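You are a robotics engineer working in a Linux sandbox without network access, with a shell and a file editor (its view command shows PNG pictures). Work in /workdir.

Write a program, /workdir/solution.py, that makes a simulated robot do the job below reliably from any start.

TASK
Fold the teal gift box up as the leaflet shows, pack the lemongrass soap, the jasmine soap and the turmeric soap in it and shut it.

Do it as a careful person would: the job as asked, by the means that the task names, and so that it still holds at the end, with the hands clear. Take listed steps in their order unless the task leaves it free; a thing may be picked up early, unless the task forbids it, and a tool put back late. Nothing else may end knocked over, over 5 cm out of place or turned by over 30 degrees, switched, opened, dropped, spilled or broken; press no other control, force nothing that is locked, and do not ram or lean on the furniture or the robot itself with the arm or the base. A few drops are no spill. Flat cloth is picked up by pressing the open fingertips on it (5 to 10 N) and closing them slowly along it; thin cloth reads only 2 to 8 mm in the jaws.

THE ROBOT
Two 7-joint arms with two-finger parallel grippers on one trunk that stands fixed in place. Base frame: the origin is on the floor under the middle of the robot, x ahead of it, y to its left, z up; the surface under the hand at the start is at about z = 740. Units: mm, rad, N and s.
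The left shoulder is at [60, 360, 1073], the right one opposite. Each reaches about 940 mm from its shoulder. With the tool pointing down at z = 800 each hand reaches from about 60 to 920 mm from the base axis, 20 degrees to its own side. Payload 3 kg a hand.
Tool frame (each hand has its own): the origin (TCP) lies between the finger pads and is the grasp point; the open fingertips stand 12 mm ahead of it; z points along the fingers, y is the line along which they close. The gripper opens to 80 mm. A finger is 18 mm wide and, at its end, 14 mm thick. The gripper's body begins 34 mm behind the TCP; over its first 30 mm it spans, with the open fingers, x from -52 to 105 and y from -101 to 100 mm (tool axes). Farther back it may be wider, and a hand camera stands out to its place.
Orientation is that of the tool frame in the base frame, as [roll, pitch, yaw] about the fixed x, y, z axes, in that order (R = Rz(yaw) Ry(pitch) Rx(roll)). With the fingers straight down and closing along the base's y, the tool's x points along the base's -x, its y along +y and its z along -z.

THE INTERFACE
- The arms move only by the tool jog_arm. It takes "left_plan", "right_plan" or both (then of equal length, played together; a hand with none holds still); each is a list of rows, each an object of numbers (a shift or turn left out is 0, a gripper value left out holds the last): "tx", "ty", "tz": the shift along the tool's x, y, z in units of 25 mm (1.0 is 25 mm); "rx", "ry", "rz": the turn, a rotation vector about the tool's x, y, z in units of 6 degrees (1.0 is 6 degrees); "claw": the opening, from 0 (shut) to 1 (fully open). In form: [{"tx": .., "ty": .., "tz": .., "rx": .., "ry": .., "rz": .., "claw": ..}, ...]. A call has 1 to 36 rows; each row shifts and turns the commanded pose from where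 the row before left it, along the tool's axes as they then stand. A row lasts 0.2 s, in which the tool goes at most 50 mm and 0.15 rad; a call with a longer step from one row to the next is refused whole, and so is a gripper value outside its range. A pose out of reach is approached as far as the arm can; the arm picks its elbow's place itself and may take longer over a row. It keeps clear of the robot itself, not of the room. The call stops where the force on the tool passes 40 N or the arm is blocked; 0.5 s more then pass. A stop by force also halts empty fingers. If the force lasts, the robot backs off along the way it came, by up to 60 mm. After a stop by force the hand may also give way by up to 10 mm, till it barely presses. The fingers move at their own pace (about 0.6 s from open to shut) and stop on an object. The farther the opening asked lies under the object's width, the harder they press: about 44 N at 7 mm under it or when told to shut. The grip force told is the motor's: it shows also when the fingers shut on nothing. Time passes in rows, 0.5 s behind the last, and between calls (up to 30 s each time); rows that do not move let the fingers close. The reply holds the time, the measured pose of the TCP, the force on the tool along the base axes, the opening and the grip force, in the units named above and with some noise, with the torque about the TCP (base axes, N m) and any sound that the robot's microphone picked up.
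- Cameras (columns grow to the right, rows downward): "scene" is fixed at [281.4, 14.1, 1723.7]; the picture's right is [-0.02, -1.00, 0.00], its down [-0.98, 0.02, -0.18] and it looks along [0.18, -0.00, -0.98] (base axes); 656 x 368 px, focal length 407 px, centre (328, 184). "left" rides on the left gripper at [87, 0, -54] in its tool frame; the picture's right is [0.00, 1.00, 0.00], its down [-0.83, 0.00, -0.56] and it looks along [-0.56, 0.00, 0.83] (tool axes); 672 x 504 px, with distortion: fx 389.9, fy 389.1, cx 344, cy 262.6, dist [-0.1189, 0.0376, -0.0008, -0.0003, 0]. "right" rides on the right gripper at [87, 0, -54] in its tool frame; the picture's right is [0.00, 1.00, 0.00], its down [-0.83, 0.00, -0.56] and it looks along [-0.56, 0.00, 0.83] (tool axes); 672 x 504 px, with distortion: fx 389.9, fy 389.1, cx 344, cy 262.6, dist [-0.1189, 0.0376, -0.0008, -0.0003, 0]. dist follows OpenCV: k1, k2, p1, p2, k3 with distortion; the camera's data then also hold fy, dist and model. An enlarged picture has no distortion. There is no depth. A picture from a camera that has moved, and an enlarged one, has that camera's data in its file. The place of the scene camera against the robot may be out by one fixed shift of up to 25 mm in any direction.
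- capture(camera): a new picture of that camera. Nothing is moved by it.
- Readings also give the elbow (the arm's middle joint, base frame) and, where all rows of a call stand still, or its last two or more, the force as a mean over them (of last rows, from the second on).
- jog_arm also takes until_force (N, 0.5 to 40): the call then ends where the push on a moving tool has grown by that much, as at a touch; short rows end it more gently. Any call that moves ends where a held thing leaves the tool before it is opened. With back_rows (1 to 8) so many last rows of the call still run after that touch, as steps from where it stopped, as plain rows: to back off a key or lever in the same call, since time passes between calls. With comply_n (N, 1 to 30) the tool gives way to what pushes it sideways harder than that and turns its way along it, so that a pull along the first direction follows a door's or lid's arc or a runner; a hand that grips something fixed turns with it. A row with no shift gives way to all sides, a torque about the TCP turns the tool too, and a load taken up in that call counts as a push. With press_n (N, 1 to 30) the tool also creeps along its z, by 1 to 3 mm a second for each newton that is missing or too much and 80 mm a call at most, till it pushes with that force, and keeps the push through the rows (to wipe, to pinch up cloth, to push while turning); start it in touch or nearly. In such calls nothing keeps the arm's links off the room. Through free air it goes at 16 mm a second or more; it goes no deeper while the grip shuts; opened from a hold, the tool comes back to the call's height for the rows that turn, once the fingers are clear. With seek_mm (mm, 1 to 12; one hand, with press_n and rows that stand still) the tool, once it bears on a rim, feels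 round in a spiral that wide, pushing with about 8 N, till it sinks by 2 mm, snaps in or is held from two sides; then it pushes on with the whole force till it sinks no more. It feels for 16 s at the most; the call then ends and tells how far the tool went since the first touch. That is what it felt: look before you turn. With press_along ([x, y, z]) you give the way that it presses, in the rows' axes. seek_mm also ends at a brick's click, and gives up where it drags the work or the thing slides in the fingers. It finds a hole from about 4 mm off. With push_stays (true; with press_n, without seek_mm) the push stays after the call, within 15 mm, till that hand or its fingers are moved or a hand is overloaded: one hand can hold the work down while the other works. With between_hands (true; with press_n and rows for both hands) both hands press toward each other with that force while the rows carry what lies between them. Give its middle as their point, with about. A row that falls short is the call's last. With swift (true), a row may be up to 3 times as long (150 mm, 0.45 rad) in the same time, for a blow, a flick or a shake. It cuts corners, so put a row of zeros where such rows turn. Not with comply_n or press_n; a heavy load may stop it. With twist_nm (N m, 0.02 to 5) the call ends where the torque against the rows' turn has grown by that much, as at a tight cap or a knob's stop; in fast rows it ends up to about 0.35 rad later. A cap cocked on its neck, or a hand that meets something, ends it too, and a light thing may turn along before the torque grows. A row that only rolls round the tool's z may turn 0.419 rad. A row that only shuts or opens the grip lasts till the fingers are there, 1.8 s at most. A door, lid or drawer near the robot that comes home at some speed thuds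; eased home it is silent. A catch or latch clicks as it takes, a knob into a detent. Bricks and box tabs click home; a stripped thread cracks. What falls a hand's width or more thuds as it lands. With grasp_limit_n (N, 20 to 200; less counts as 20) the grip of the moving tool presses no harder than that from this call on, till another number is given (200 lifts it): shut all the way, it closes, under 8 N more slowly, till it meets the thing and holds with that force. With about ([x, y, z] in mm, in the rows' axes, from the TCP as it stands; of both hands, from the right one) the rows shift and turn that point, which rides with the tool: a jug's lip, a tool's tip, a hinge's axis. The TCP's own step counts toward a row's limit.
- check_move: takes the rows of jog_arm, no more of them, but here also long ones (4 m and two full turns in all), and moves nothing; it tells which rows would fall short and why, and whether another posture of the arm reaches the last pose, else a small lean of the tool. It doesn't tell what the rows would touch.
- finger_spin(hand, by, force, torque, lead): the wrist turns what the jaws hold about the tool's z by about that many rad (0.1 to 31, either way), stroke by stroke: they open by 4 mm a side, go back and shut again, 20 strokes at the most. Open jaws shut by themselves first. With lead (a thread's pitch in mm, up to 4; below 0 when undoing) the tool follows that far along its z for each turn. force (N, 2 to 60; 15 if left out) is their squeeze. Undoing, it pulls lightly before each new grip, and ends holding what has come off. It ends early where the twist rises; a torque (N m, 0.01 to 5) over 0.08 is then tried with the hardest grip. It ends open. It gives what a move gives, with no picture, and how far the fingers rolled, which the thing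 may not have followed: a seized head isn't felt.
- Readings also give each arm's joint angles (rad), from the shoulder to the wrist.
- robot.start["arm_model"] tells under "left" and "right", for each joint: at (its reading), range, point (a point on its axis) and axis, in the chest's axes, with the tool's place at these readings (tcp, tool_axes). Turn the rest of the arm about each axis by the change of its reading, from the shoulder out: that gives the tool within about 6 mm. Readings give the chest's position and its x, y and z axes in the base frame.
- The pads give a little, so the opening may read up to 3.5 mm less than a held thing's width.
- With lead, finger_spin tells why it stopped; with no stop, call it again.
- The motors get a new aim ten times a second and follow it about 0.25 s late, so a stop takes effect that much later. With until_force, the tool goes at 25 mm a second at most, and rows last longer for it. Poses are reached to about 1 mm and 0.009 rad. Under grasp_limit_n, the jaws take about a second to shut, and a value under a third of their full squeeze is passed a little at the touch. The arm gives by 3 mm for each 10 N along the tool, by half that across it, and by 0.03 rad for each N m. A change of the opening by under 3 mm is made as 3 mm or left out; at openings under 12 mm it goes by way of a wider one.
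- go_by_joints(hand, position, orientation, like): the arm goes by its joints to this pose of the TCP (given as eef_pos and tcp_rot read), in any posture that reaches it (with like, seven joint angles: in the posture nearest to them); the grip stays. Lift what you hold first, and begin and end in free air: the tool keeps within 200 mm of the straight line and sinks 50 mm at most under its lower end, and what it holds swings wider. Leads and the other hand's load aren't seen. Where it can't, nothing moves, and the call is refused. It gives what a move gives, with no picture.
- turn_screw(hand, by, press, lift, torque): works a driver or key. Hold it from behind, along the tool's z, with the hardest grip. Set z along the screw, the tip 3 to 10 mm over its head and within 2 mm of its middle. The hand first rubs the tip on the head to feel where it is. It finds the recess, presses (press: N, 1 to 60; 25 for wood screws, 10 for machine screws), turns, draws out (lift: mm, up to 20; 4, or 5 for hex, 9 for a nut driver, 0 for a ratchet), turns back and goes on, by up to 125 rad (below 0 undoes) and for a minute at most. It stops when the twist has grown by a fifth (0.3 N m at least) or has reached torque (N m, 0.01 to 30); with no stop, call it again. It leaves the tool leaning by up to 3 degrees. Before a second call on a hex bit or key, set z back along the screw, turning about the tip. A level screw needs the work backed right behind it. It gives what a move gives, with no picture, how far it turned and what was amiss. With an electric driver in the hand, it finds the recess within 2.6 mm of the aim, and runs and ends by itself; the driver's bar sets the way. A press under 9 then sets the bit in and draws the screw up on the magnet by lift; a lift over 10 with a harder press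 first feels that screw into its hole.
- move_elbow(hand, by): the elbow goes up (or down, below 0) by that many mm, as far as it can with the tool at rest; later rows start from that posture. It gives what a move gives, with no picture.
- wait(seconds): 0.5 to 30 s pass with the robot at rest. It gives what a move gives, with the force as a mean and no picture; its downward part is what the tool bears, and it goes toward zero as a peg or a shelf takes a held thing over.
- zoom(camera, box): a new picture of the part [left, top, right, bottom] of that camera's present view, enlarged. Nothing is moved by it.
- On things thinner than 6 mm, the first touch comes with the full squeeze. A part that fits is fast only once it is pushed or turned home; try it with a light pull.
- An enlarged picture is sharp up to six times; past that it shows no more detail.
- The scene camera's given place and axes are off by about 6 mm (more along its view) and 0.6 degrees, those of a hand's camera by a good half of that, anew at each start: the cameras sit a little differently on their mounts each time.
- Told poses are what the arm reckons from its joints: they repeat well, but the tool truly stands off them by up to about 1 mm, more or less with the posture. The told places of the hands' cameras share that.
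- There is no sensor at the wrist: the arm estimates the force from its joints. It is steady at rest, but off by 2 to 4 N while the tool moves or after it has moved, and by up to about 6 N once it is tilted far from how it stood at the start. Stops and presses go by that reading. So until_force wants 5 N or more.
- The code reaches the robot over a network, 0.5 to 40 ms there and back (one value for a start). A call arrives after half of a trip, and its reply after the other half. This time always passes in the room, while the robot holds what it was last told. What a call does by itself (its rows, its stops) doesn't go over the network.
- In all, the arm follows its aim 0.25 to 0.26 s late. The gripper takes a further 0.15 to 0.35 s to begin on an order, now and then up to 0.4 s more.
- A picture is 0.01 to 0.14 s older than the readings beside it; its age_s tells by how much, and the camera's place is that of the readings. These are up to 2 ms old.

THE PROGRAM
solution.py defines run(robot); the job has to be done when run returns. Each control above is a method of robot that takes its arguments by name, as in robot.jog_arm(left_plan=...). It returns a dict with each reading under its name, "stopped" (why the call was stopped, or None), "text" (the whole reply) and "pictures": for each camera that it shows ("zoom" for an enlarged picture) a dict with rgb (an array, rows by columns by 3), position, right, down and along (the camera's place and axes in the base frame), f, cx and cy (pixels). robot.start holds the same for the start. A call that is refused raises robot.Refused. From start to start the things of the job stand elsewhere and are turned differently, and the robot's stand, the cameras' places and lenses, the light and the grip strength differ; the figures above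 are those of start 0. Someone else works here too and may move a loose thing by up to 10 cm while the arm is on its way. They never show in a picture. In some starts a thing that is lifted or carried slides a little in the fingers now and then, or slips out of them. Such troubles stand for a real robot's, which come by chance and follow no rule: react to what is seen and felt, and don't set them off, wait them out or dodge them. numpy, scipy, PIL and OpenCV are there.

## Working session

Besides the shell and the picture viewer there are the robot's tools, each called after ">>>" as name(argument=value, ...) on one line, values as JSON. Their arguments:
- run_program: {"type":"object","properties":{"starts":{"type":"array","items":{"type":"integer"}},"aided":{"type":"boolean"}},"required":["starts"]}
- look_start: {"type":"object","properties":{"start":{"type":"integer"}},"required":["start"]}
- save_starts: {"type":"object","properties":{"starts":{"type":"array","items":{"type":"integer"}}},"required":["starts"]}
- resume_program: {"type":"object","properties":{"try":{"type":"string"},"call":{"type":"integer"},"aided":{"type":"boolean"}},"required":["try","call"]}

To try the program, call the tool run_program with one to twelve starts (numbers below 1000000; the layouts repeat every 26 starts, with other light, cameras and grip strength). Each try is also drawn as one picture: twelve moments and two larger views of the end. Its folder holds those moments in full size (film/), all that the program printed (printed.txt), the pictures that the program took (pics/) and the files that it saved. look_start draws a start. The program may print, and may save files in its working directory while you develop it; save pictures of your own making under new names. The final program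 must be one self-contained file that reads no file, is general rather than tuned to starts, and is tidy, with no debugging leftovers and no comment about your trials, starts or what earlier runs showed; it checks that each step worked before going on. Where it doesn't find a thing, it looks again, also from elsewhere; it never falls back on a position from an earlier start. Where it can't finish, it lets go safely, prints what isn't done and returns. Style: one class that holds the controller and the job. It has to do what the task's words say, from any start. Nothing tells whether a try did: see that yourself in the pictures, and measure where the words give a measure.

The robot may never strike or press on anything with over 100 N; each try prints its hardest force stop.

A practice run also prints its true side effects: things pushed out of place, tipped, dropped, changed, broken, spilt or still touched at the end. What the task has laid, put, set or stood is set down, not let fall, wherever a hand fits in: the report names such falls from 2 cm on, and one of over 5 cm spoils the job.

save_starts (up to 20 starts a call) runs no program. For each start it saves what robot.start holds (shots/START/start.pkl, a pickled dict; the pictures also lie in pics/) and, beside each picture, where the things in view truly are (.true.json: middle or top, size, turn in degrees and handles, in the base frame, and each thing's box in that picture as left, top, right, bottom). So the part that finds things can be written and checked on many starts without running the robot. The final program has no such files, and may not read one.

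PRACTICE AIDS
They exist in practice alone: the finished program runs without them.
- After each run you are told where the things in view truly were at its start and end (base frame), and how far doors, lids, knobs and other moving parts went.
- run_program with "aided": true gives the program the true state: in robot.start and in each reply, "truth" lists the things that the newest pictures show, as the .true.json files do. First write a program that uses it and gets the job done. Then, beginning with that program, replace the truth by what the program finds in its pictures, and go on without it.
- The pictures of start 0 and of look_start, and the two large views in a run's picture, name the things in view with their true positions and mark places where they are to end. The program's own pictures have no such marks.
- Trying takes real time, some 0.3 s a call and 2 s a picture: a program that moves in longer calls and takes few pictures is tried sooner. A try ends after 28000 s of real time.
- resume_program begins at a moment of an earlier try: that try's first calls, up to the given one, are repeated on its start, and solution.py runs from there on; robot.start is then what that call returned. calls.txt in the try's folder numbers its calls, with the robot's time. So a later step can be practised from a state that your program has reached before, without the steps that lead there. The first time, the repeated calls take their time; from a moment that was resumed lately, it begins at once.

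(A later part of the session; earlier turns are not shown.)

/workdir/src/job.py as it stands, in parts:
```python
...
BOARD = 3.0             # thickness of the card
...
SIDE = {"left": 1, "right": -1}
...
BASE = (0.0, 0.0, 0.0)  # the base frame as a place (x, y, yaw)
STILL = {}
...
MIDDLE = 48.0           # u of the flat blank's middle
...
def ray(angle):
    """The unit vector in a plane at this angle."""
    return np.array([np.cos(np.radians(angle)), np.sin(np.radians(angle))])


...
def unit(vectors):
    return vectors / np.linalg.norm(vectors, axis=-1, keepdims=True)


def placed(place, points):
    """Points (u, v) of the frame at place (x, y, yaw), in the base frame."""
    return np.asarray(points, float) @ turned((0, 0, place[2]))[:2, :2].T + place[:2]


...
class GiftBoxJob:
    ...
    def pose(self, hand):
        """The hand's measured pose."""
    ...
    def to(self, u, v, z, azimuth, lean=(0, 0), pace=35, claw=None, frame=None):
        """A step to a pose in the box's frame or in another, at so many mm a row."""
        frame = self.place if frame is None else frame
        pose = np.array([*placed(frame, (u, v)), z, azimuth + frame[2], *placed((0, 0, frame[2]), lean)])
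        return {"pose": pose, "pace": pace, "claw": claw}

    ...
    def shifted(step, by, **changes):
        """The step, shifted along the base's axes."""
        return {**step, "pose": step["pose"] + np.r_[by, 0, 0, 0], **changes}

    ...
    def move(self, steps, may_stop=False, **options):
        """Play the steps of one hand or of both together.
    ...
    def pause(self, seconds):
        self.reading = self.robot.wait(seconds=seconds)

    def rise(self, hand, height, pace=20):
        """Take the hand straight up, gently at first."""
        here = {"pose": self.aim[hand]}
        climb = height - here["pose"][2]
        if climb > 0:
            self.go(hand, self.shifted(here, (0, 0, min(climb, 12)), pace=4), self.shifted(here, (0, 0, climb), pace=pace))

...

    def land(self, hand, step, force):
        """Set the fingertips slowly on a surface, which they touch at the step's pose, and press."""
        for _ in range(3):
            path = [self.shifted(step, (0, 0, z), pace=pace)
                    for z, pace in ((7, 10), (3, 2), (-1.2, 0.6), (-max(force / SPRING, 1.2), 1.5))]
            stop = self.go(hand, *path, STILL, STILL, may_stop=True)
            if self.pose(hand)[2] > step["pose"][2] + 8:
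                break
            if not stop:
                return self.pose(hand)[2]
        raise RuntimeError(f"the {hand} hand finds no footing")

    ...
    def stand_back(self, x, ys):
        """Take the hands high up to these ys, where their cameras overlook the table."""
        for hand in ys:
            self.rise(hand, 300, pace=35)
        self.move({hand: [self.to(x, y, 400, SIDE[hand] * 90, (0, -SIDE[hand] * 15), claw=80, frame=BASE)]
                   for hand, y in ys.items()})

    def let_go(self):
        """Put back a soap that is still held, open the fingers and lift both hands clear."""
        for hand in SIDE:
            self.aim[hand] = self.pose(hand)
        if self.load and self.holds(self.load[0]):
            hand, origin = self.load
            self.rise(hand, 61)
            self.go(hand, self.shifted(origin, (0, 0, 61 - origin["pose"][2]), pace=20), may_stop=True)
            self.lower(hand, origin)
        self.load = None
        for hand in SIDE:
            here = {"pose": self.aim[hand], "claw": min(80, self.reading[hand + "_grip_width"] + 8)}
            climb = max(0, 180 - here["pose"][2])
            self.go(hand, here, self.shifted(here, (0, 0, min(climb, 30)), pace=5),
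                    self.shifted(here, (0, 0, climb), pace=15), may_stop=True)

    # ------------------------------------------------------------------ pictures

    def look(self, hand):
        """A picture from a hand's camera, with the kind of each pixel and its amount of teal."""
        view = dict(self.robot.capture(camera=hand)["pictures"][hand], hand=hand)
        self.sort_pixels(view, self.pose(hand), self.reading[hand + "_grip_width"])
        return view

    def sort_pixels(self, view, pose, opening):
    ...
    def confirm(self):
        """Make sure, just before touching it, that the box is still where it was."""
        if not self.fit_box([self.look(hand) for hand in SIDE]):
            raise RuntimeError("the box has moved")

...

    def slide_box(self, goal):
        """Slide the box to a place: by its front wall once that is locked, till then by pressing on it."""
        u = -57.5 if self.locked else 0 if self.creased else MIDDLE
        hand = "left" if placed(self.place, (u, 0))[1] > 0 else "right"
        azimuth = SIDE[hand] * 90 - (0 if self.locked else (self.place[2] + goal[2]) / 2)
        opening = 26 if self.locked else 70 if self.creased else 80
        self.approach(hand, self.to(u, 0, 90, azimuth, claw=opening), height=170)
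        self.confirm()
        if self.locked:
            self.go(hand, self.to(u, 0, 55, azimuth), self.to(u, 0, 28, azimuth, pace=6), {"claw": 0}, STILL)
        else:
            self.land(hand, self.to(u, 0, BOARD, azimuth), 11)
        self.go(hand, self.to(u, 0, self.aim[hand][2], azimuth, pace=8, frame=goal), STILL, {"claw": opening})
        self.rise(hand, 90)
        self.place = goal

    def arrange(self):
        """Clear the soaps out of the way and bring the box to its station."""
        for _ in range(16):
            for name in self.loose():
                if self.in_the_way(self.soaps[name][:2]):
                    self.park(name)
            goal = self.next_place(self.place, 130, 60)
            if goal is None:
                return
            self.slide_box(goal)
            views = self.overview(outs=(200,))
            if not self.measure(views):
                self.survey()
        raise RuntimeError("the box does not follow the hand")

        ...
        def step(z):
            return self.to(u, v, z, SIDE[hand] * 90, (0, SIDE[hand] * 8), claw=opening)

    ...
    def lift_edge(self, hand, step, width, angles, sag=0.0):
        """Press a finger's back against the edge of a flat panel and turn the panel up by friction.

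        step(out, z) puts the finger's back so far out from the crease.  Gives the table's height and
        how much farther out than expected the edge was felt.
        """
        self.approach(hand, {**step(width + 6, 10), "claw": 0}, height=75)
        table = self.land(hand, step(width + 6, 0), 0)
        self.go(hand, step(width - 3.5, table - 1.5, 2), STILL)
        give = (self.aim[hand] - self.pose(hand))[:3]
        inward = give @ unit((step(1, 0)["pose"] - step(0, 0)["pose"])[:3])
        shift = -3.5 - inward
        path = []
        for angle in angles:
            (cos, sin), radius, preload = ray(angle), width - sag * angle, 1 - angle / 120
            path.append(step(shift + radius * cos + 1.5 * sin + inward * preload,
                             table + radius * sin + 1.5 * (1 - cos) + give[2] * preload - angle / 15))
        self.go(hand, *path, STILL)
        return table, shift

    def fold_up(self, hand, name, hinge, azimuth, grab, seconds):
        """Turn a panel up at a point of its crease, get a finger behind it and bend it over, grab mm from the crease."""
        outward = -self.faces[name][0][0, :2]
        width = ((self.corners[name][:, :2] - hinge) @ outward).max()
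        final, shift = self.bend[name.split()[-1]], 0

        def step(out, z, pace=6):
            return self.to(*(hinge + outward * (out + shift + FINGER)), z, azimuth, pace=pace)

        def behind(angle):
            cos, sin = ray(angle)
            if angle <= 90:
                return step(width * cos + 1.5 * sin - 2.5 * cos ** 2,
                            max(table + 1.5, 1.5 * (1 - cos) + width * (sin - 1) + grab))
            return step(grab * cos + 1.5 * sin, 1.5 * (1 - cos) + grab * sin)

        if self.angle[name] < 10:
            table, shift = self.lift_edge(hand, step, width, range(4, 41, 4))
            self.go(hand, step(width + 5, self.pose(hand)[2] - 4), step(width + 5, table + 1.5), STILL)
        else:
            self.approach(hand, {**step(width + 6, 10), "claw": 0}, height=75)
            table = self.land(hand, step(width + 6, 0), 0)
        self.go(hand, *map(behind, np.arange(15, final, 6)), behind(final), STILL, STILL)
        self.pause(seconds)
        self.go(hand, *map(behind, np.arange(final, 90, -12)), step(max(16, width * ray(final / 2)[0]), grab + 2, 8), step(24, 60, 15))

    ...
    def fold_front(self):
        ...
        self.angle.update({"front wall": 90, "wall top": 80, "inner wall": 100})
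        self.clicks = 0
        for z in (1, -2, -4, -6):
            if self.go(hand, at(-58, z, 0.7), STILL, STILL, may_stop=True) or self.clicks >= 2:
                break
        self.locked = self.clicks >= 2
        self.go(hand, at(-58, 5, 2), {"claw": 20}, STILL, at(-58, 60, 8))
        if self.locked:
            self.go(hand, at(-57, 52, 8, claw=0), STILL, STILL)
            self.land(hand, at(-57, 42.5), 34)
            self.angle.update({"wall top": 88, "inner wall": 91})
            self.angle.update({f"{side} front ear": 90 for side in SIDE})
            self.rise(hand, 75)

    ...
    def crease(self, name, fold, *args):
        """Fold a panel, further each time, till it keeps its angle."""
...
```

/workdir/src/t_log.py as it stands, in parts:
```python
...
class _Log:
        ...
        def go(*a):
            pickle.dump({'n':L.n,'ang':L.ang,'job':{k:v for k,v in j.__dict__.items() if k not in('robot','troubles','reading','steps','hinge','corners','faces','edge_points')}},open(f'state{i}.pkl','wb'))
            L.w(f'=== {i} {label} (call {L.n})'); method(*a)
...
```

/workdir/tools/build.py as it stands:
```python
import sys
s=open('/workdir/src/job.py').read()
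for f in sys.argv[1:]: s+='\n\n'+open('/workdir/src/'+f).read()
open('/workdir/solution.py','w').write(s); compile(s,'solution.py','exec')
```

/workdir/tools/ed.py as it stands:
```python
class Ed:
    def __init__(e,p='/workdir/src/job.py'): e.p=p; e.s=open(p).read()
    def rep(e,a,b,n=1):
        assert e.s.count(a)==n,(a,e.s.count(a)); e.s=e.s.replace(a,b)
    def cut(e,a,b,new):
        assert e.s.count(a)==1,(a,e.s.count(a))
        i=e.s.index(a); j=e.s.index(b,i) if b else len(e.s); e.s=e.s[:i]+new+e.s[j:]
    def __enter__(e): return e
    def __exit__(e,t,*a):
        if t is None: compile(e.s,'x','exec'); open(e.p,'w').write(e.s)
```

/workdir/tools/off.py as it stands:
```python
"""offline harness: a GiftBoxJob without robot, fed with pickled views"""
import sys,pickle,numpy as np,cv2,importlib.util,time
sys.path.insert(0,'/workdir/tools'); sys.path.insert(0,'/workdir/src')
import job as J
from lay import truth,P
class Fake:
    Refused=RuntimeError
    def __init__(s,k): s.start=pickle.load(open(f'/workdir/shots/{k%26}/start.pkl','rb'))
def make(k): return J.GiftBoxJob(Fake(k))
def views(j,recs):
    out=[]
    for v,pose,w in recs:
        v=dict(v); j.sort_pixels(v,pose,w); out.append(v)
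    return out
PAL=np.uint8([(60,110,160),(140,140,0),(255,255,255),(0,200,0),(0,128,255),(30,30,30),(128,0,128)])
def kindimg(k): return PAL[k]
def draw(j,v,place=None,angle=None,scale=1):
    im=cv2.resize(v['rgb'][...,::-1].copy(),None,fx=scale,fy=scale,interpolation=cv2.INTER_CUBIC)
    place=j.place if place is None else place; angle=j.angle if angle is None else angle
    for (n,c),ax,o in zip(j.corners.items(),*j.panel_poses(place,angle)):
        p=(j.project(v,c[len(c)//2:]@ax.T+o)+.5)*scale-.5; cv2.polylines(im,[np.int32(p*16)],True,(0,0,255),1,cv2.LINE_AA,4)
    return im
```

```bash
cd /workdir; ./py - <<'E'
from ed import Ed
with Ed() as e:
    e.cut('    def rise(','    def land(','''    def ascent(self, hand, height, pace=25):
        """Steps that take the hand straight up, gently at first."""
        here = {"pose": self.aim[hand]}
        climb = height - here["pose"][2]
        return [self.shifted(here, (0, 0, min(climb, 12)), pace=4), self.shifted(here, (0, 0, climb), pace=pace)] * int(climb > 1)

    def rise(self, hand, height, pace=25):
        self.go(hand, *self.ascent(hand, height, pace))

    def approach(self, hand, step, height=110):
        """Bring the hand over a step's pose at a safe height, then down to it."""
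        climb = max(height - step["pose"][2], 0)
        self.go(hand, *self.ascent(hand, step["pose"][2] + climb), self.shifted(step, (0, 0, climb), pace=35))
        if np.linalg.norm((self.aim[hand] - self.pose(hand))[:3]) > 3:
            self.pause(0.5)
            self.aim[hand] = self.pose(hand)
        if climb:
            self.go(hand, self.shifted(step, (0, 0, min(climb, 40)), pace=25), {**step, "pace": 10})

''')
    e.cut('''        for hand in ys:
            self.rise(hand, 300, pace=35)''','    def let_go','''        self.move({hand: self.ascent(hand, 250, 35) for hand in ys})
        self.move({hand: [self.to(x, y, 400, SIDE[hand] * 90, (0, -SIDE[hand] * 15), claw=80, frame=BASE)]
                   for hand, y in ys.items()})

''')
    e.cut('''            here = {"pose": self.aim[hand], "claw": min''','    # ------------------------------------------------------------------ pictures','''            opening = {"claw": min(80, self.reading[hand + "_grip_width"] + 8)}
            for _ in range(3):
                if not self.go(hand, opening, *self.ascent(hand, 180, pace=10), may_stop=True):
                    break

''')
    e.cut('    def slide_box(','    def arrange(','''    def slide_box(self, goal):
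        """Slide the box to a place under the fingertips of both hands, which go a little farther as they creep."""
        u, apart = (0, 62) if self.creased else (MIDDLE, 85)

        def at(hand, share, z):
            start, end = placed(self.place, (u, 0)), placed(goal, (u, 0))
            frame = (*(start + share * (end - start)), (share - 0.55) * (goal[2] - self.place[2]))
            return self.to(0, SIDE[hand] * apart, z, SIDE[hand] * 90, (4, SIDE[hand] * 8), pace=6, claw=0, frame=frame)

        self.move({hand: [{**at(hand, 0, 170), "pace": 35, "claw": 80}] for hand in SIDE})
        self.confirm()
        self.move({hand: [{**at(hand, 0, 50), "pace": 25}] for hand in SIDE})
        for hand in SIDE:
            self.land(hand, at(hand, 0, BOARD + 2), 15)
        self.move({hand: [*(at(hand, share, self.aim[hand][2]) for share in np.linspace(0.1, 1.15, 8)), STILL] for hand in SIDE})
        self.move({hand: self.ascent(hand, 90) for hand in SIDE})

    def drag_box(self, goal):
        """Draw the box to a place by its front wall."""
        hand = "left" if self.place[1] > 20 else "right"

        def at(z, pace=35, frame=None):
            return self.to(-57.5, 0, z, SIDE[hand] * 90, pace=pace, frame=frame)

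        self.approach(hand, {**at(90), "claw": 26}, height=170)
        self.confirm()
        self.go(hand, at(55), at(28, 6), {"claw": 0}, STILL)
        self.go(hand, at(28, 10, goal), STILL, {"claw": 26}, at(90, 15, goal))

''')
    e.rep('''            self.slide_box(goal)
''','''            (self.drag_box if self.locked else self.slide_box)(goal)
            self.place = goal
''')
    # roll
    e.rep('''        step(out, z) puts the finger's back so far out from the crease.  Gives the table's height and
        how much farther out than expected the edge was felt.
        """
        self.approach(hand, {**step(width + 6, 10), "claw": 0}, height=75)
        table = self.land(hand, step(width + 6, 0), 0)
        self.go(hand, step(width - 3.5, table - 1.5, 2), STILL)
        give = (self.aim[hand] - self.pose(hand))[:3]
        inward = give @ unit((step(1, 0)["pose"] - step(0, 0)["pose"])[:3])
        shift = -3.5 - inward
        path = []
        for angle in angles:
            (cos, sin), radius, preload = ray(angle), width - sag * angle, 1 - angle / 120
            path.append(step(shift + radius * cos + 1.5 * sin + inward * preload,
                             table + radius * sin + 1.5 * (1 - cos) + give[2] * preload - angle / 15))
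        self.go(hand, *path, STILL)
        return table, shift
''','''        step(out, z) puts the finger's back so far out from the crease.  Gives the table's height and
        how much farther out than expected the edge was felt.
        """
        outward = unit((step(1, 0)["pose"] - step(0, 0)["pose"])[:2])

        def leaning(out, z, pace=6):
            """The hand leans a little, for two fingertips that rub on the table together chatter."""
            return {"pose": step(out, z + 0.7)["pose"] - (0, 0, 0, 0, *(3 * outward)), "pace": pace, "claw": 0}

        self.approach(hand, leaning(width + 6, 10), height=75)
        table = self.land(hand, leaning(width + 6, 0), 0) - 0.7
        if not angles:
            return table, 0
        self.go(hand, leaning(width - 3.5, table - 0.8, 2), STILL)
        give = (self.aim[hand] - self.pose(hand))[:3]
        shift = -3.5 - give[:2] @ outward
        path = []
        for angle in angles:
            (cos, sin), radius, preload = ray(angle), width - sag * angle, 1 - angle / 120
            path.append(leaning(shift + radius * cos + 1.5 * sin + min(give[:2] @ outward, -2.5) * preload,
                                table + radius * sin + 1.5 * (1 - cos) + give[2] * preload - angle / 15))
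        self.go(hand, *path, STILL)
        return table, shift
''')
    e.cut('        if self.angle[name] < 10:','        self.go(hand, *map(behind, np.arange(15','''        table, shift = self.lift_edge(hand, step, width, range(4, 41, 4) if self.angle[name] < 10 else ())
        self.go(hand, step(width + 5, max(table + 2, self.pose(hand)[2] - 4)), step(width + 5, table + 1.5), STILL)
''')
    e.rep('''at(-57, 52, 8, claw=0), STILL, STILL)
            self.land(hand, at(-57, 42.5), 34)''','''at(-50.5, 52, 8, claw=0), STILL, STILL)
            self.land(hand, at(-50.5, 42.5), 34)''')
E
./py tools/dry.py 8 330 | tail -2; echo 'LAST=99' > src/t_opt.py; ./py tools/build.py t_log.py t_opt.py
```

```text
The box is folded, packed and shut.
3002 307 {'fold_up:915': (4, 'bump/body'), 'fold_up:917': (4, 'body/bump'), 'fold_ear:936': (8, 'body/bump'), 'close_lid:1102': (8, 'body/bump'), 'close_lid:1103': (8, 'bump/body')}
```

>>> run_program(starts=[0], aided=true)

```text
start 0: the program ran to its end; ended at 797 s after 392 calls; force stops 6, the hardest at 61 N; side effects: none; picture: runs/061_start0/film.png
truly, at the start (base frame, mm): teal gift box middle [400.0, 65.0, 741.0], turned -80.0 degrees; lemongrass soap middle [513.0, 276.0, 752.0], turned 161.0 degrees; teal gift box inside top [401.0, 66.0, 743.0], turned -80.0 degrees; jasmine soap middle [374.0, 290.0, 752.0], turned -78.0 degrees; turmeric soap middle [471.0, -196.0, 752.0], turned 174.0 degrees; teal gift box right side middle [419.0, -49.0, 741.0], turned to 0.0 degrees (shut 90.0, open 0.0); teal gift box right front ear middle [338.0, -63.0, 741.0], turned to 0.0 degrees (shut 90.0, open 0.0); teal gift box right back ear middle [498.0, -36.0, 741.0], turned to 0.0 degrees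 (shut 90.0, open 0.0); teal gift box front wall middle [319.0, 52.0, 741.0], turned to -0.0 degrees (shut 90.0, open 0.0); teal gift box back wall middle [480.0, 79.0, 741.0], turned to -0.0 degrees (shut 90.0, open 0.0); teal gift box wall top middle [297.0, 48.0, 741.0], turned to -0.0 degrees (shut 90.0, open 0.0); teal gift box left lid wing middle [540.0, 197.0, 741.0], turned to 0.0 degrees (shut 90.0, open 0.0); teal gift box inner wall middle [275.0, 44.0, 741.0], turned to 0.0 degrees (shut 90.0, open 0.0); teal gift box right lid wing middle [575.0, -13.0, 741.0], turned to 0.0 degrees (shut 90.0, open 0.0); teal gift box left back ear middle [460.0, 193.0, 741.0], turned to 0.0 degrees (shut 90.0, open 0.0); teal gift box lid middle [555.0, 91.0, 741.0], turned to -0.0 degrees (shut 90.0, open 0.0)
truly, at the end (base frame, mm): teal gift box middle [472.0, 0.0, 742.0], turned -87.0 degrees; lemongrass soap middle [513.0, 276.0, 752.0], turned 161.0 degrees; teal gift box inside top [473.0, 0.0, 743.0], turned -87.0 degrees; jasmine soap middle [374.0, 290.0, 752.0], turned -78.0 degrees; turmeric soap middle [480.0, -279.0, 752.0], turned 175.0 degrees
truly, parts that move: teal gift box right side turns from 90 (shut) to 0 (open) degrees: 0 at the start, 0 to 146.2 on the way, 81.1 at the end; teal gift box right front ear turns from 90 (shut) to 0 (open) degrees: 0 at the start, -27.9 to 146.7 on the way, 84.3 at the end; teal gift box right back ear turns from 90 (shut) to 0 (open) degrees: 0 at the start, -27.9 to 144.1 on the way, 82.5 at the end; teal gift box front wall turns from 90 (shut) to 0 (open) degrees: -0 at the start, -0 to 94.5 on the way, 51 at the end; teal gift box back wall turns from 90 (shut) to 0 (open) degrees: -0 at the start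, -0.3 to 0.6 on the way, 0 at the end; teal gift box wall top turns from 90 (shut) to 0 (open) degrees: -0 at the start, -0.1 to 58 on the way, 31.3 at the end; teal gift box left lid wing turns from 90 (shut) to 0 (open) degrees: 0 at the start, 0 to 0.2 on the way, 0.2 at the end; teal gift box inner wall turns from 90 (shut) to 0 (open) degrees: 0 at the start, 0 to 23.7 on the way, 10.7 at the end
Trying again: stopped in row 14 (right hand): the force on the tool passed its limit at 43 N (the readings are from after the stop); the commanded pose is now the measured one
Trying again: stopped in row 25 (right hand): the force on the tool passed its limit at 40 N (the readings are from after the stop); the commanded pose is now the measured one
Trying again: stopped in row 11 (right hand): the force on the tool passed its limit at 61 N (the readings are from after the stop); the commanded pose is now the measured one
Trying again: stopped in row 24 (left hand): the force on the tool passed its limit at 40 N (the readings are from after the stop); the commanded pose is now the measured one
Trying again: stopped in row 25 (left hand): the force on the tool passed its limit at 40 N (the readings are from after the stop); the commanded pose is now the measured one
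Trying again: stopped in row 11 (right hand): the force on the tool passed its limit at 44 N (the readings are from after the stop); the commanded pose is now the measured one
While arranging things: stopped in row 7 (right hand): the arm was blocked (forearm on something outside); the commanded pose is now the measured one
While arranging things: stopped in row 7 (right hand): the arm was blocked (forearm on something outside); the commanded pose is now the measured one
While arranging things: stopped in row 7 (right hand): the arm was blocked (forearm on something outside); the commanded pose is now the measured one
While arranging things: stopped in row 7 (right hand): the arm was blocked (forearm on something outside); the commanded pose is now the measured one
While arranging things: stopped in row 7 (right hand): the arm was blocked (forearm on something outside); the commanded pose is now the measured one
While arranging things: stopped in row 7 (right hand): the arm was blocked (forearm on something outside); the commanded pose is now the measured one
Giving up: the box cannot be brought to where it is worked on. Not done: lock the front wall; fold the left wing; fold the right wing; fold the flap; fold the back wall; pack the lemongrass soap; pack the jasmine soap; pack the turmeric soap; shut the lid
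392 calls RS81 RFE84 RBE82 FW51 BW0 WT31 LW0 IW11 RW1 LBE70 LID-0 FL0 LS81 LFE87
```

```bash
cd /workdir && grep -n "===\|read\|STOP\|fit" runs/061_start0/log.txt | cut -c1-220
```

```text
1:=== 0 make room for the work (call 0)
5:   fit [2, 3, 5, 6] True [(740, 756), (536, 560)] [395.0 57.2 9.6] err[-6.0 -7.1 0.0] 
17:   fit [9, 11, 13, 15, 19, 21, 23, 25] True [(1657, 1692), (654, 678)] [399.3 65.4 9.4] err[-0.4 0.2 -0.1] 
22:   fit [28, 29, 31, 32] True [(745, 797), (500, 569)] [399.3 65.4 9.4] err[-0.4 0.3 -0.1] 
38:   fit [45, 46] True [(413, 419), (201, 205)] [399.4 65.6 9.4] err[-0.3 0.3 -0.1] 
46:   fit [54, 55] True [(433, 449), (284, 311)] [393.7 -15.9 9.6] err[-0.6 1.0 -0.3] 
48:   fit [57, 58] True [(382, 395), (190, 194)] [394.4 -16.4 9.7] err[-0.1 0.3 -0.2] 
56:   fit [66, 67] True [(472, 489), (345, 403)] [434.9 0.7 -0.1] err[-0.9 0.2 -0.2] 
61:   fit [72, 73] True [(336, 344), (194, 198)] [435.9 0.6 -0.1] err[-0.1 0.2 -0.2] 
62:=== 1 fold the left side (call 73)
65:   fit [76, 77] True [(244, 253), (138, 142)] [435.6 0.6 -0.1] err[-0.4 0.3 -0.1] 
78:   fit [90, 91] True [(326, 358), (180, 187)] [436.3 0.4 0.1] err[-0.1 0.0 -0.2] 
79:   read left side 84 true 86.6
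80:   fit [90, 91] True [(330, 364), (179, 188)] [436.3 0.4 0.1] err[-0.1 0.1 -0.2] LS86/87
81:=== 2 fold the right side (call 91)
84:   fit [94, 95] True [(264, 301), (131, 137)] [436.3 0.4 0.0] err[-0.1 -0.0 -0.3] LS87/87
97:   fit [108, 109] True [(292, 344), (161, 166)] [436.1 0.3 0.0] err[-0.4 -0.1 -0.2] LS86/87
98:   read right side 87 true 86.5
99:   fit [108, 109] True [(290, 325), (162, 168)] [436.1 0.0 0.1] err[-0.4 -0.4 -0.2] RS88/86
100:=== 3 fold the left back ear (call 109)
103:   fit [112, 113] True [(256, 288), (120, 121)] [436.2 -0.1 0.1] err[-0.2 -0.5 -0.1] RS88/86
112:   fit [122, 123] True [(278, 323), (159, 167)] [436.4 0.3 0.0] err[-0.2 -0.3 -0.1] RS88/86
113:   read left back ear 78 true 85.6
114:   fit [122, 123] True [(276, 320), (164, 181)] [436.5 0.3 0.0] err[-0.2 -0.3 -0.1] LBE76/86
117:   fit [126, 127] True [(248, 272), (130, 133)] [436.5 0.3 0.1] err[-0.1 -0.2 -0.1] LBE77/86
121:131 276s fold_ear:936<crease:1010 L[23.0 78.7 21.6]a26 F[0 -1 2] w2/44 s51 err[12.8 -7.7 8.4] LBE146 !! ['stopped in row 14 (right hand): the force on the tool passed its limit at 43 N (the readings are from after th
128:   fit [136, 137, 139, 140] False [(340, 671), (294, 520)] [436.5 0.3 0.1] err[17.4 -13.0 7.0] LS86/79 RS87/85 LBE77/86
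129:   read left back ear 114 true 86.4
130:   fit [136, 137, 139, 140] False [(399, 653), (266, 522)] [436.5 0.3 0.1] err[17.4 -13.0 7.0] LS86/79 RS87/85 LBE114/86
131:   fit [136, 137, 139, 140] True [(469, 576), (454, 543)] [420.3 15.4 -6.9] err[-0.5 0.1 -0.1] LS82/79 LBE77/86
132:   read left back ear 51 true 86.4
133:   fit [136, 137, 139, 140] True [(467, 575), (452, 533)] [420.3 15.5 -6.9] err[-0.4 0.1 -0.1] LBE51/86
138:   fit [142, 143] True [(250, 306), (124, 139)] [420.4 15.5 -7.0] err[-0.4 0.2 -0.1] LS82/79 LBE51/86
146:   fit [151, 152] True [(261, 275), (271, 345)] [434.2 -0.3 -0.2] err[-1.1 0.9 -0.3] LS85/79 LBE51/86
150:   fit [156, 157] True [(254, 299), (159, 175)] [435.0 -1.3 -0.1] err[-0.4 -0.2 -0.2] LBE51/86
151:   read left back ear 93 true 86.4
152:   fit [156, 157] True [(257, 307), (160, 173)] [435.0 -1.3 -0.1] err[-0.4 -0.2 -0.2] LBE94/86
153:=== 4 fold the left front ear (call 157)
156:   fit [160, 161] True [(231, 266), (116, 124)] [434.5 -1.3 -0.0] err[-0.8 -0.2 -0.0] LBE94/86
160:165 343s fold_ear:936<crease:1010 L[-25.0 79.2 21.9]a156 F[0 -1 3] w2/44 s55 err[-11.9 -7.5 -9.1] LS89 LFE147 !! ['stopped in row 25 (right hand): the force on the tool passed its limit at 40 N (the readings are from
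167:   fit [170, 171, 173, 174] False [(80, 613), (107, 593)] [434.5 -1.3 -0.0] err[-16.4 -14.5 -6.5] LS79/72 RS86/80 LBE94/86
168:   read left front ear 90 true 77.5
169:   fit [170, 171, 173, 174] False [(92, 579), (119, 581)] [434.5 -1.3 -0.0] err[-16.4 -14.5 -6.5] LS79/72 RS86/80 LBE94/86 LFE90/78
170:   fit [170, 171, 173, 174] True [(506, 587), (512, 630)] [448.6 14.8 6.4] err[-0.6 -0.0 -0.1] LS79/72 RS83/80 LBE94/86 LFE-12/78
171:   read left front ear 78 true 77.5
172:   fit [170, 171, 173, 174] True [(531, 570), (505, 611)] [448.6 14.8 6.4] err[-0.6 -0.0 -0.1] LS81/72 LBE94/86 LFE78/78
177:   fit [176, 177] True [(213, 238), (158, 170)] [448.7 14.9 6.4] err[-0.5 0.0 -0.2] LS75/72 LFE79/78
185:   fit [185, 186] True [(272, 293), (276, 353)] [431.6 -1.7 0.5] err[-1.3 -0.0 -0.1] LS75/72 LFE79/77
189:   fit [190, 191] True [(235, 300), (161, 175)] [432.3 -2.0 0.5] err[-0.4 -0.1 -0.2] LS76/72 LFE78/77
190:   read left front ear 78 true 77.4
191:   fit [190, 191] True [(238, 297), (161, 172)] [432.3 -2.0 0.5] err[-0.4 -0.2 -0.2] LS77/72 LFE78/77
194:   fit [194, 195] True [(213, 255), (120, 127)] [432.2 -1.7 0.6] err[-0.5 0.1 -0.0] LS81/72 LFE76/77
200:201 417s fold_ear:938<crease:1010 L[-60.1 54.7 21.2]a88 F[0 -0 2] w30/0 s46 err[-1.5 -4.0 -1.5] LS84 LFE86 !! ['stopped in row 11 (right hand): the force on the tool passed its limit at 61 N (the readings are from af
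207:   fit [206, 207, 209, 210] True [(517, 597), (453, 555)] [433.0 2.3 2.1] err[-0.7 -0.2 -0.0] LFE76/86
208:   read left front ear 81 true 85.9
209:   fit [206, 207, 209, 210] True [(518, 602), (444, 548)] [433.1 2.3 2.1] err[-0.6 -0.2 0.0] LFE81/86
215:   fit [213, 214] True [(268, 300), (166, 173)] [433.5 2.5 2.0] err[-0.1 0.0 -0.1] LFE89/86
216:   read left front ear 87 true 85.9
217:   fit [213, 214] True [(268, 301), (167, 173)] [433.5 2.5 2.0] err[-0.1 0.0 -0.1] LFE89/86
218:=== 5 fold the right back ear (call 214)
221:   fit [217, 218] True [(200, 226), (133, 142)] [433.4 2.6 1.9] err[-0.2 0.2 -0.2] LFE88/86
225:222 460s fold_ear:936<crease:1010 R[25.4 -78.4 21.8]a-25 F[1 -0 -0] w2/44 s51 err[13.6 7.4 -8.9] RS89 RBE144 LBE52 !! ['stopped in row 24 (left hand): the force on the tool passed its limit at 40 N (the readings are 
232:   fit [227, 228, 230, 231] False [(168, 615), (141, 556)] [433.4 2.6 1.9] err[24.5 19.8 -7.8] RS81/78 LBE84/69 LFE88/86
233:   read right back ear 108 true 83.0
234:   fit [227, 228, 230, 231] False [(160, 602), (129, 538)] [433.4 2.6 1.9] err[24.5 19.8 -7.8] RS81/78 LBE84/69 RBE108/83
235:   fit [227, 228, 230, 231] True [(604, 681), (441, 516)] [412.3 -21.8 9.7] err[-0.4 -0.7 -0.1] LS200/82 RS81/78 LBE84/69 RBE2/83
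236:   read right back ear 90 true 83.0
237:   fit [227, 228, 230, 231] True [(635, 684), (445, 506)] [412.3 -21.7 9.7] err[-0.4 -0.6 -0.0] LS201/82 RS81/78 LBE84/69 RBE90/83
242:   fit [233, 234] True [(274, 283), (144, 154)] [412.3 -21.6 9.6] err[-0.5 -0.4 -0.2] LS201/82 LBE84/69 RBE82/83
250:   fit [242, 243] True [(380, 394), (251, 334)] [434.9 2.2 -0.2] err[-0.8 -0.4 -0.0] LS202/82 LBE84/69 RBE82/83
254:   fit [247, 248] True [(296, 306), (154, 166)] [435.4 2.3 -0.3] err[-0.3 -0.3 -0.1] LS203/82 LBE84/69 RBE82/83
255:   read right back ear 84 true 82.8
256:   fit [247, 248] True [(296, 305), (155, 167)] [435.4 2.3 -0.3] err[-0.2 -0.3 -0.1] LS203/82 LBE84/69 RBE84/83
257:=== 6 fold the right front ear (call 248)
260:   fit [251, 252] True [(207, 220), (120, 151)] [435.5 2.4 -0.5] err[0.0 -0.2 -0.2] LS204/82 LBE84/69 RBE84/83
264:256 527s fold_ear:936<crease:1010 R[-24.8 -76.9 21.7]a-154 F[1 -1 1] w2/44 s54 err[-7.1 5.2 6.3] RS89 RFE147 LS82 LFE69 !! ['stopped in row 25 (left hand): the force on the tool passed its limit at 40 N (the readings
271:   fit [261, 262, 264, 265] False [(49, 708), (74, 560)] [435.5 2.4 -0.5] err[-10.6 37.8 12.9] LS204/82 RS79/75 LBE84/69 LFE88/70 RBE84/83
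272:   read right front ear 111 true 84.5
273:   fit [261, 262, 264, 265] False [(49, 711), (68, 558)] [435.5 2.4 -0.5] err[-10.6 37.8 12.9] LS204/82 RS79/75 LBE84/69 LFE88/70 RFE111/84
274:   fit [261, 262, 264, 265] True [(565, 662), (422, 510)] [436.3 -37.2 -13.4] err[-0.7 -0.6 -0.1] LS204/82 RS79/75 LBE84/69 LFE88/70 RFE-12/84
275:   read right front ear 96 true 84.5
276:   fit [261, 262, 264, 265] True [(576, 671), (422, 505)] [436.3 -37.1 -13.5] err[-0.7 -0.4 -0.1] LS205/82 RS78/75 LBE84/69 LFE88/70 RFE96/84
281:   fit [267, 268] True [(203, 218), (136, 155)] [436.1 -36.7 -13.6] err[-0.9 -0.2 -0.2] LS226/82 LBE84/69 LFE88/70 RFE88/84
289:   fit [276, 277] True [(355, 402), (222, 271)] [388.8 -38.4 -13.6] err[-0.1 -1.0 0.1] LS212/82 RS78/75 LBE84/69 LFE88/70 RFE88/84
291:   fit [279, 280] True [(217, 231), (110, 126)] [388.5 -37.6 -13.8] err[-0.4 -0.1 -0.1] LS212/82 LBE84/69 LFE88/70 RFE87/84
299:   fit [288, 289] True [(347, 378), (225, 267)] [394.9 15.6 -13.8] err[-0.2 -0.4 -0.0] LS211/82 LBE84/69 LFE88/70 RFE87/84
301:   fit [291, 292] True [(218, 226), (114, 121)] [394.3 16.3 -14.0] err[-0.9 0.1 -0.1] LS212/82 LBE84/69 LFE88/70 RFE86/84
309:   fit [300, 301] True [(352, 369), (195, 213)] [391.6 -1.7 -1.7] err[-0.1 -0.1 -0.1] LS212/82 LBE84/69 LFE88/70 RFE86/84
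311:   fit [303, 304] True [(230, 245), (105, 116)] [390.9 -1.9 -1.8] err[-0.8 -0.4 -0.2] LS214/82 RS78/75 LBE84/69 LFE88/70 RFE86/84
319:   fit [312, 313] True [(370, 395), (260, 341)] [437.2 0.4 -0.8] err[-0.9 -0.4 -0.1] LS214/82 LBE84/69 LFE88/70 RFE87/84
324:   fit [318, 319] True [(273, 280), (165, 181)] [437.4 0.7 -0.9] err[-0.6 -0.1 -0.2] LS214/82 RS77/75 LBE84/69 LFE88/70 RFE86/84
325:   read right front ear 87 true 84.1
326:   fit [318, 319] True [(273, 281), (165, 181)] [437.4 0.7 -0.9] err[-0.6 -0.2 -0.1] LS215/82 RS78/75 LBE84/69 LFE88/70 RFE86/84
327:=== 7 lock the front wall (call 319)
330:   fit [322, 323] True [(211, 223), (116, 136)] [437.8 0.6 -0.9] err[-0.4 -0.1 -0.2] LS214/82 LBE84/69 LFE88/70 RFE85/84
340:333 686s fold_front:964<lock_front:1022 R[-57.1 -57.8 47.3]a-91 F[0 -2 7] w30/0 s41 err[-5.4 0.3 -0.4] RS81 FW93 WT56 IW23 LS80 !! ['stopped in row 11 (right hand): the force on the tool passed its limit at 44 N (the
347:   fit [338, 339, 341, 342] False [(286, 669), (12, 568)] [437.8 0.6 -0.9] err[-34.1 2.7 -4.0] LS214/81 RS76/81 LBE84/70 RFE85/84
348:   read front wall 120 true 51.0
349:   read wall top 0 true 31.3
350:   read inner wall 0 true 10.7
351:   fit [338, 339, 341, 342] False [(286, 521), (12, 408)] [437.8 0.6 -0.9] err[-34.1 2.7 -4.0] LS214/81 RS76/81 LBE84/70 FW120/51 WT0/31 IW0/11
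352:   fit [338, 339, 341, 342] False [(496, 683), (117, 590)] [503.9 2.4 2.7] err[32.0 1.0 -0.4] LS214/81 RS76/81 LBE84/70 FW0/51 WT0/31 IW0/11
353:   read front wall 42 true 51.0
354:   read wall top 3 true 31.3
355:   read inner wall 0 true 10.7
356:   fit [338, 339, 341, 342] False [(361, 590), (98, 371)] [503.9 2.4 2.7] err[32.0 1.0 -0.4] LS214/81 RS76/81 LBE84/70 FW42/51 WT3/31 IW0/11
357:343 714s stand_back:283<overview:540 L[3.8 354.2 398.3]a90 F[-0 0 3] w80/0 s65 R[18.4 -354.4 397.5]a-90 F[1 -2 -0] w80/0 s58 err[-34.1 2.3 -3.9]  !! ['the right forearm leant on something, up to 76 N', 'hardest press
363:   fit [347, 348, 350, 351] False [(280, 677), (14, 576)] [437.8 0.6 -0.9] err[-34.1 2.7 -4.0] LS214/81 RS76/81 LBE84/70 FW0/51 WT0/31 IW0/11
364:   read front wall 120 true 51.0
365:   read wall top 0 true 31.3
366:   read inner wall 0 true 10.7
367:   fit [347, 348, 350, 351] False [(280, 528), (14, 409)] [437.8 0.6 -0.9] err[-34.1 2.7 -4.0] LS214/81 RS76/81 LBE84/70 FW120/51 WT0/31 IW0/11
368:   fit [347, 348, 350, 351] False [(473, 679), (56, 587)] [504.0 2.4 2.5] err[32.1 1.0 -0.5] LS214/81 RS76/81 LBE84/70 FW0/51 WT0/31 IW0/11
369:   read front wall 42 true 51.0
370:   read wall top 0 true 31.3
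371:   read inner wall 0 true 10.7
372:   fit [347, 348, 350, 351] False [(352, 585), (86, 367)] [504.0 2.4 2.5] err[32.1 1.0 -0.5] LS214/81 RS76/81 LBE84/70 FW42/51 WT0/31 IW0/11
373:352 730s stand_back:283<overview:540 L[-1.3 360.6 399.4]a90 F[1 1 2] w80/0 s67 R[13.6 -356.0 400.4]a-90 F[1 -1 -0] w80/0 s61 err[-34.1 2.3 -3.9]  !! ['the right forearm leant on something, up to 71 N', 'hardest press
379:   fit [356, 357, 359, 360] False [(267, 667), (18, 572)] [437.8 0.6 -0.9] err[-34.1 2.7 -4.0] LS214/81 RS76/81 LBE84/70 FW0/51 WT0/31 IW0/11
380:   read front wall 117 true 51.0
381:   read wall top 0 true 31.3
382:   read inner wall 0 true 10.7
383:   fit [356, 357, 359, 360] False [(267, 530), (18, 414)] [437.8 0.6 -0.9] err[-34.1 2.7 -4.0] LS214/81 RS76/81 LBE84/70 FW117/51 WT0/31 IW0/11
384:   fit [356, 357, 359, 360] False [(464, 676), (47, 580)] [504.8 2.9 2.5] err[32.9 1.5 -0.5] LS214/81 RS76/81 LBE84/70 FW0/51 WT0/31 IW0/11
385:   read front wall 39 true 51.0
386:   read wall top 3 true 31.3
387:   read inner wall 0 true 10.7
388:   fit [356, 357, 359, 360] False [(341, 587), (100, 370)] [504.8 2.9 2.5] err[32.9 1.5 -0.5] LS214/81 RS76/81 LBE84/70 FW39/51 WT3/31 IW0/11
389:361 746s stand_back:283<overview:540 L[7.7 347.3 400.1]a90 F[-0 0 1] w80/0 s67 R[18.1 -351.5 400.2]a-90 F[1 -1 1] w80/0 s59 err[-34.1 2.3 -3.9]  !! ['the right forearm leant on something, up to 62 N', 'hardest press 
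395:   fit [365, 366, 368, 369] False [(281, 674), (14, 563)] [437.8 0.6 -0.9] err[-34.1 2.7 -4.0] LS214/81 RS76/81 LBE84/70 FW0/51 WT0/31 IW0/11
396:   read front wall 120 true 51.0
397:   read wall top 0 true 31.3
398:   read inner wall 0 true 10.7
399:   fit [365, 366, 368, 369] False [(281, 526), (14, 413)] [437.8 0.6 -0.9] err[-34.1 2.7 -4.0] LS214/81 RS76/81 LBE84/70 FW120/51 WT0/31 IW0/11
400:   fit [365, 366, 368, 369] False [(498, 682), (114, 588)] [504.6 2.1 2.9] err[32.7 0.7 -0.1] LS214/81 RS76/81 LBE84/70 FW0/51 WT0/31 IW0/11
401:   read front wall 39 true 51.0
402:   read wall top 0 true 31.3
403:   read inner wall 0 true 10.7
404:   fit [365, 366, 368, 369] False [(358, 588), (86, 372)] [504.6 2.1 2.9] err[32.7 0.7 -0.1] LS214/81 RS76/81 LBE84/70 FW39/51 WT0/31 IW0/11
405:370 762s stand_back:283<overview:540 L[2.4 353.3 398.3]a90 F[-1 0 3] w80/0 s70 R[14.2 -355.4 400.2]a-90 F[0 -0 0] w80/0 s59 err[-34.1 2.3 -3.9]  !! ['the right forearm leant on something, up to 50 N', 'hardest press 
411:   fit [374, 375, 377, 378] False [(266, 670), (17, 561)] [437.8 0.6 -0.9] err[-34.1 2.7 -4.0] LS214/81 RS76/81 LBE84/70 FW0/51 WT0/31 IW0/11
412:   read front wall 120 true 51.0
413:   read wall top 75 true 31.3
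414:   read inner wall 0 true 10.7
415:   fit [374, 375, 377, 378] False [(259, 523), (20, 412)] [437.8 0.6 -0.9] err[-34.1 2.7 -4.0] LS214/81 RS76/81 LBE84/70 FW120/51 WT75/31 IW0/11
416:   fit [374, 375, 377, 378] False [(487, 639), (122, 435)] [505.1 2.1 2.4] err[33.2 0.7 -0.7] LS214/81 RS76/81 LBE84/70 FW0/51 WT0/31 IW0/11
417:   read front wall 39 true 51.0
418:   read wall top 0 true 31.3
419:   read inner wall 0 true 10.7
420:   fit [374, 375, 377, 378] False [(346, 585), (90, 377)] [505.1 2.1 2.4] err[33.2 0.7 -0.7] LS214/81 RS76/81 LBE84/70 FW39/51 WT0/31 IW0/11
421:379 778s stand_back:283<overview:540 L[0.8 357.8 400.5]a90 F[-0 1 2] w80/0 s73 R[14.8 -354.7 400.0]a-90 F[0 -1 1] w80/0 s61 err[-34.1 2.3 -3.9]  !! ['the right forearm leant on something, up to 37 N', 'hardest press 
427:   fit [383, 384, 386, 387] False [(270, 670), (17, 567)] [437.8 0.6 -0.9] err[-34.1 2.7 -4.0] LS214/81 RS76/81 LBE84/70 FW0/51 WT0/31 IW0/11
428:   read front wall 117 true 51.0
429:   read wall top 0 true 31.3
430:   read inner wall 0 true 10.7
431:   fit [383, 384, 386, 387] False [(270, 527), (17, 411)] [437.8 0.6 -0.9] err[-34.1 2.7 -4.0] LS214/81 RS76/81 LBE84/70 FW117/51 WT0/31 IW0/11
432:   fit [383, 384, 386, 387] False [(463, 674), (41, 570)] [505.0 2.2 2.8] err[33.1 0.7 -0.2] LS214/81 RS76/81 LBE84/70 FW0/51 WT0/31 IW0/11
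433:   read front wall 39 true 51.0
434:   read wall top 0 true 31.3
435:   read inner wall 0 true 10.7
436:   fit [383, 384, 386, 387] False [(349, 576), (92, 367)] [505.0 2.2 2.8] err[33.1 0.7 -0.2] LS214/81 RS76/81 LBE84/70 FW39/51 WT0/31 IW0/11
437:388 793s stand_back:283<overview:540 L[5.5 351.1 400.4]a90 F[-0 -0 3] w80/0 s73 R[16.4 -350.3 400.3]a-90 F[1 -0 0] w80/0 s63 err[-34.1 2.3 -3.9]  !! ['the right forearm leant on something, up to 50 N', 'hardest press
444:=== end
```

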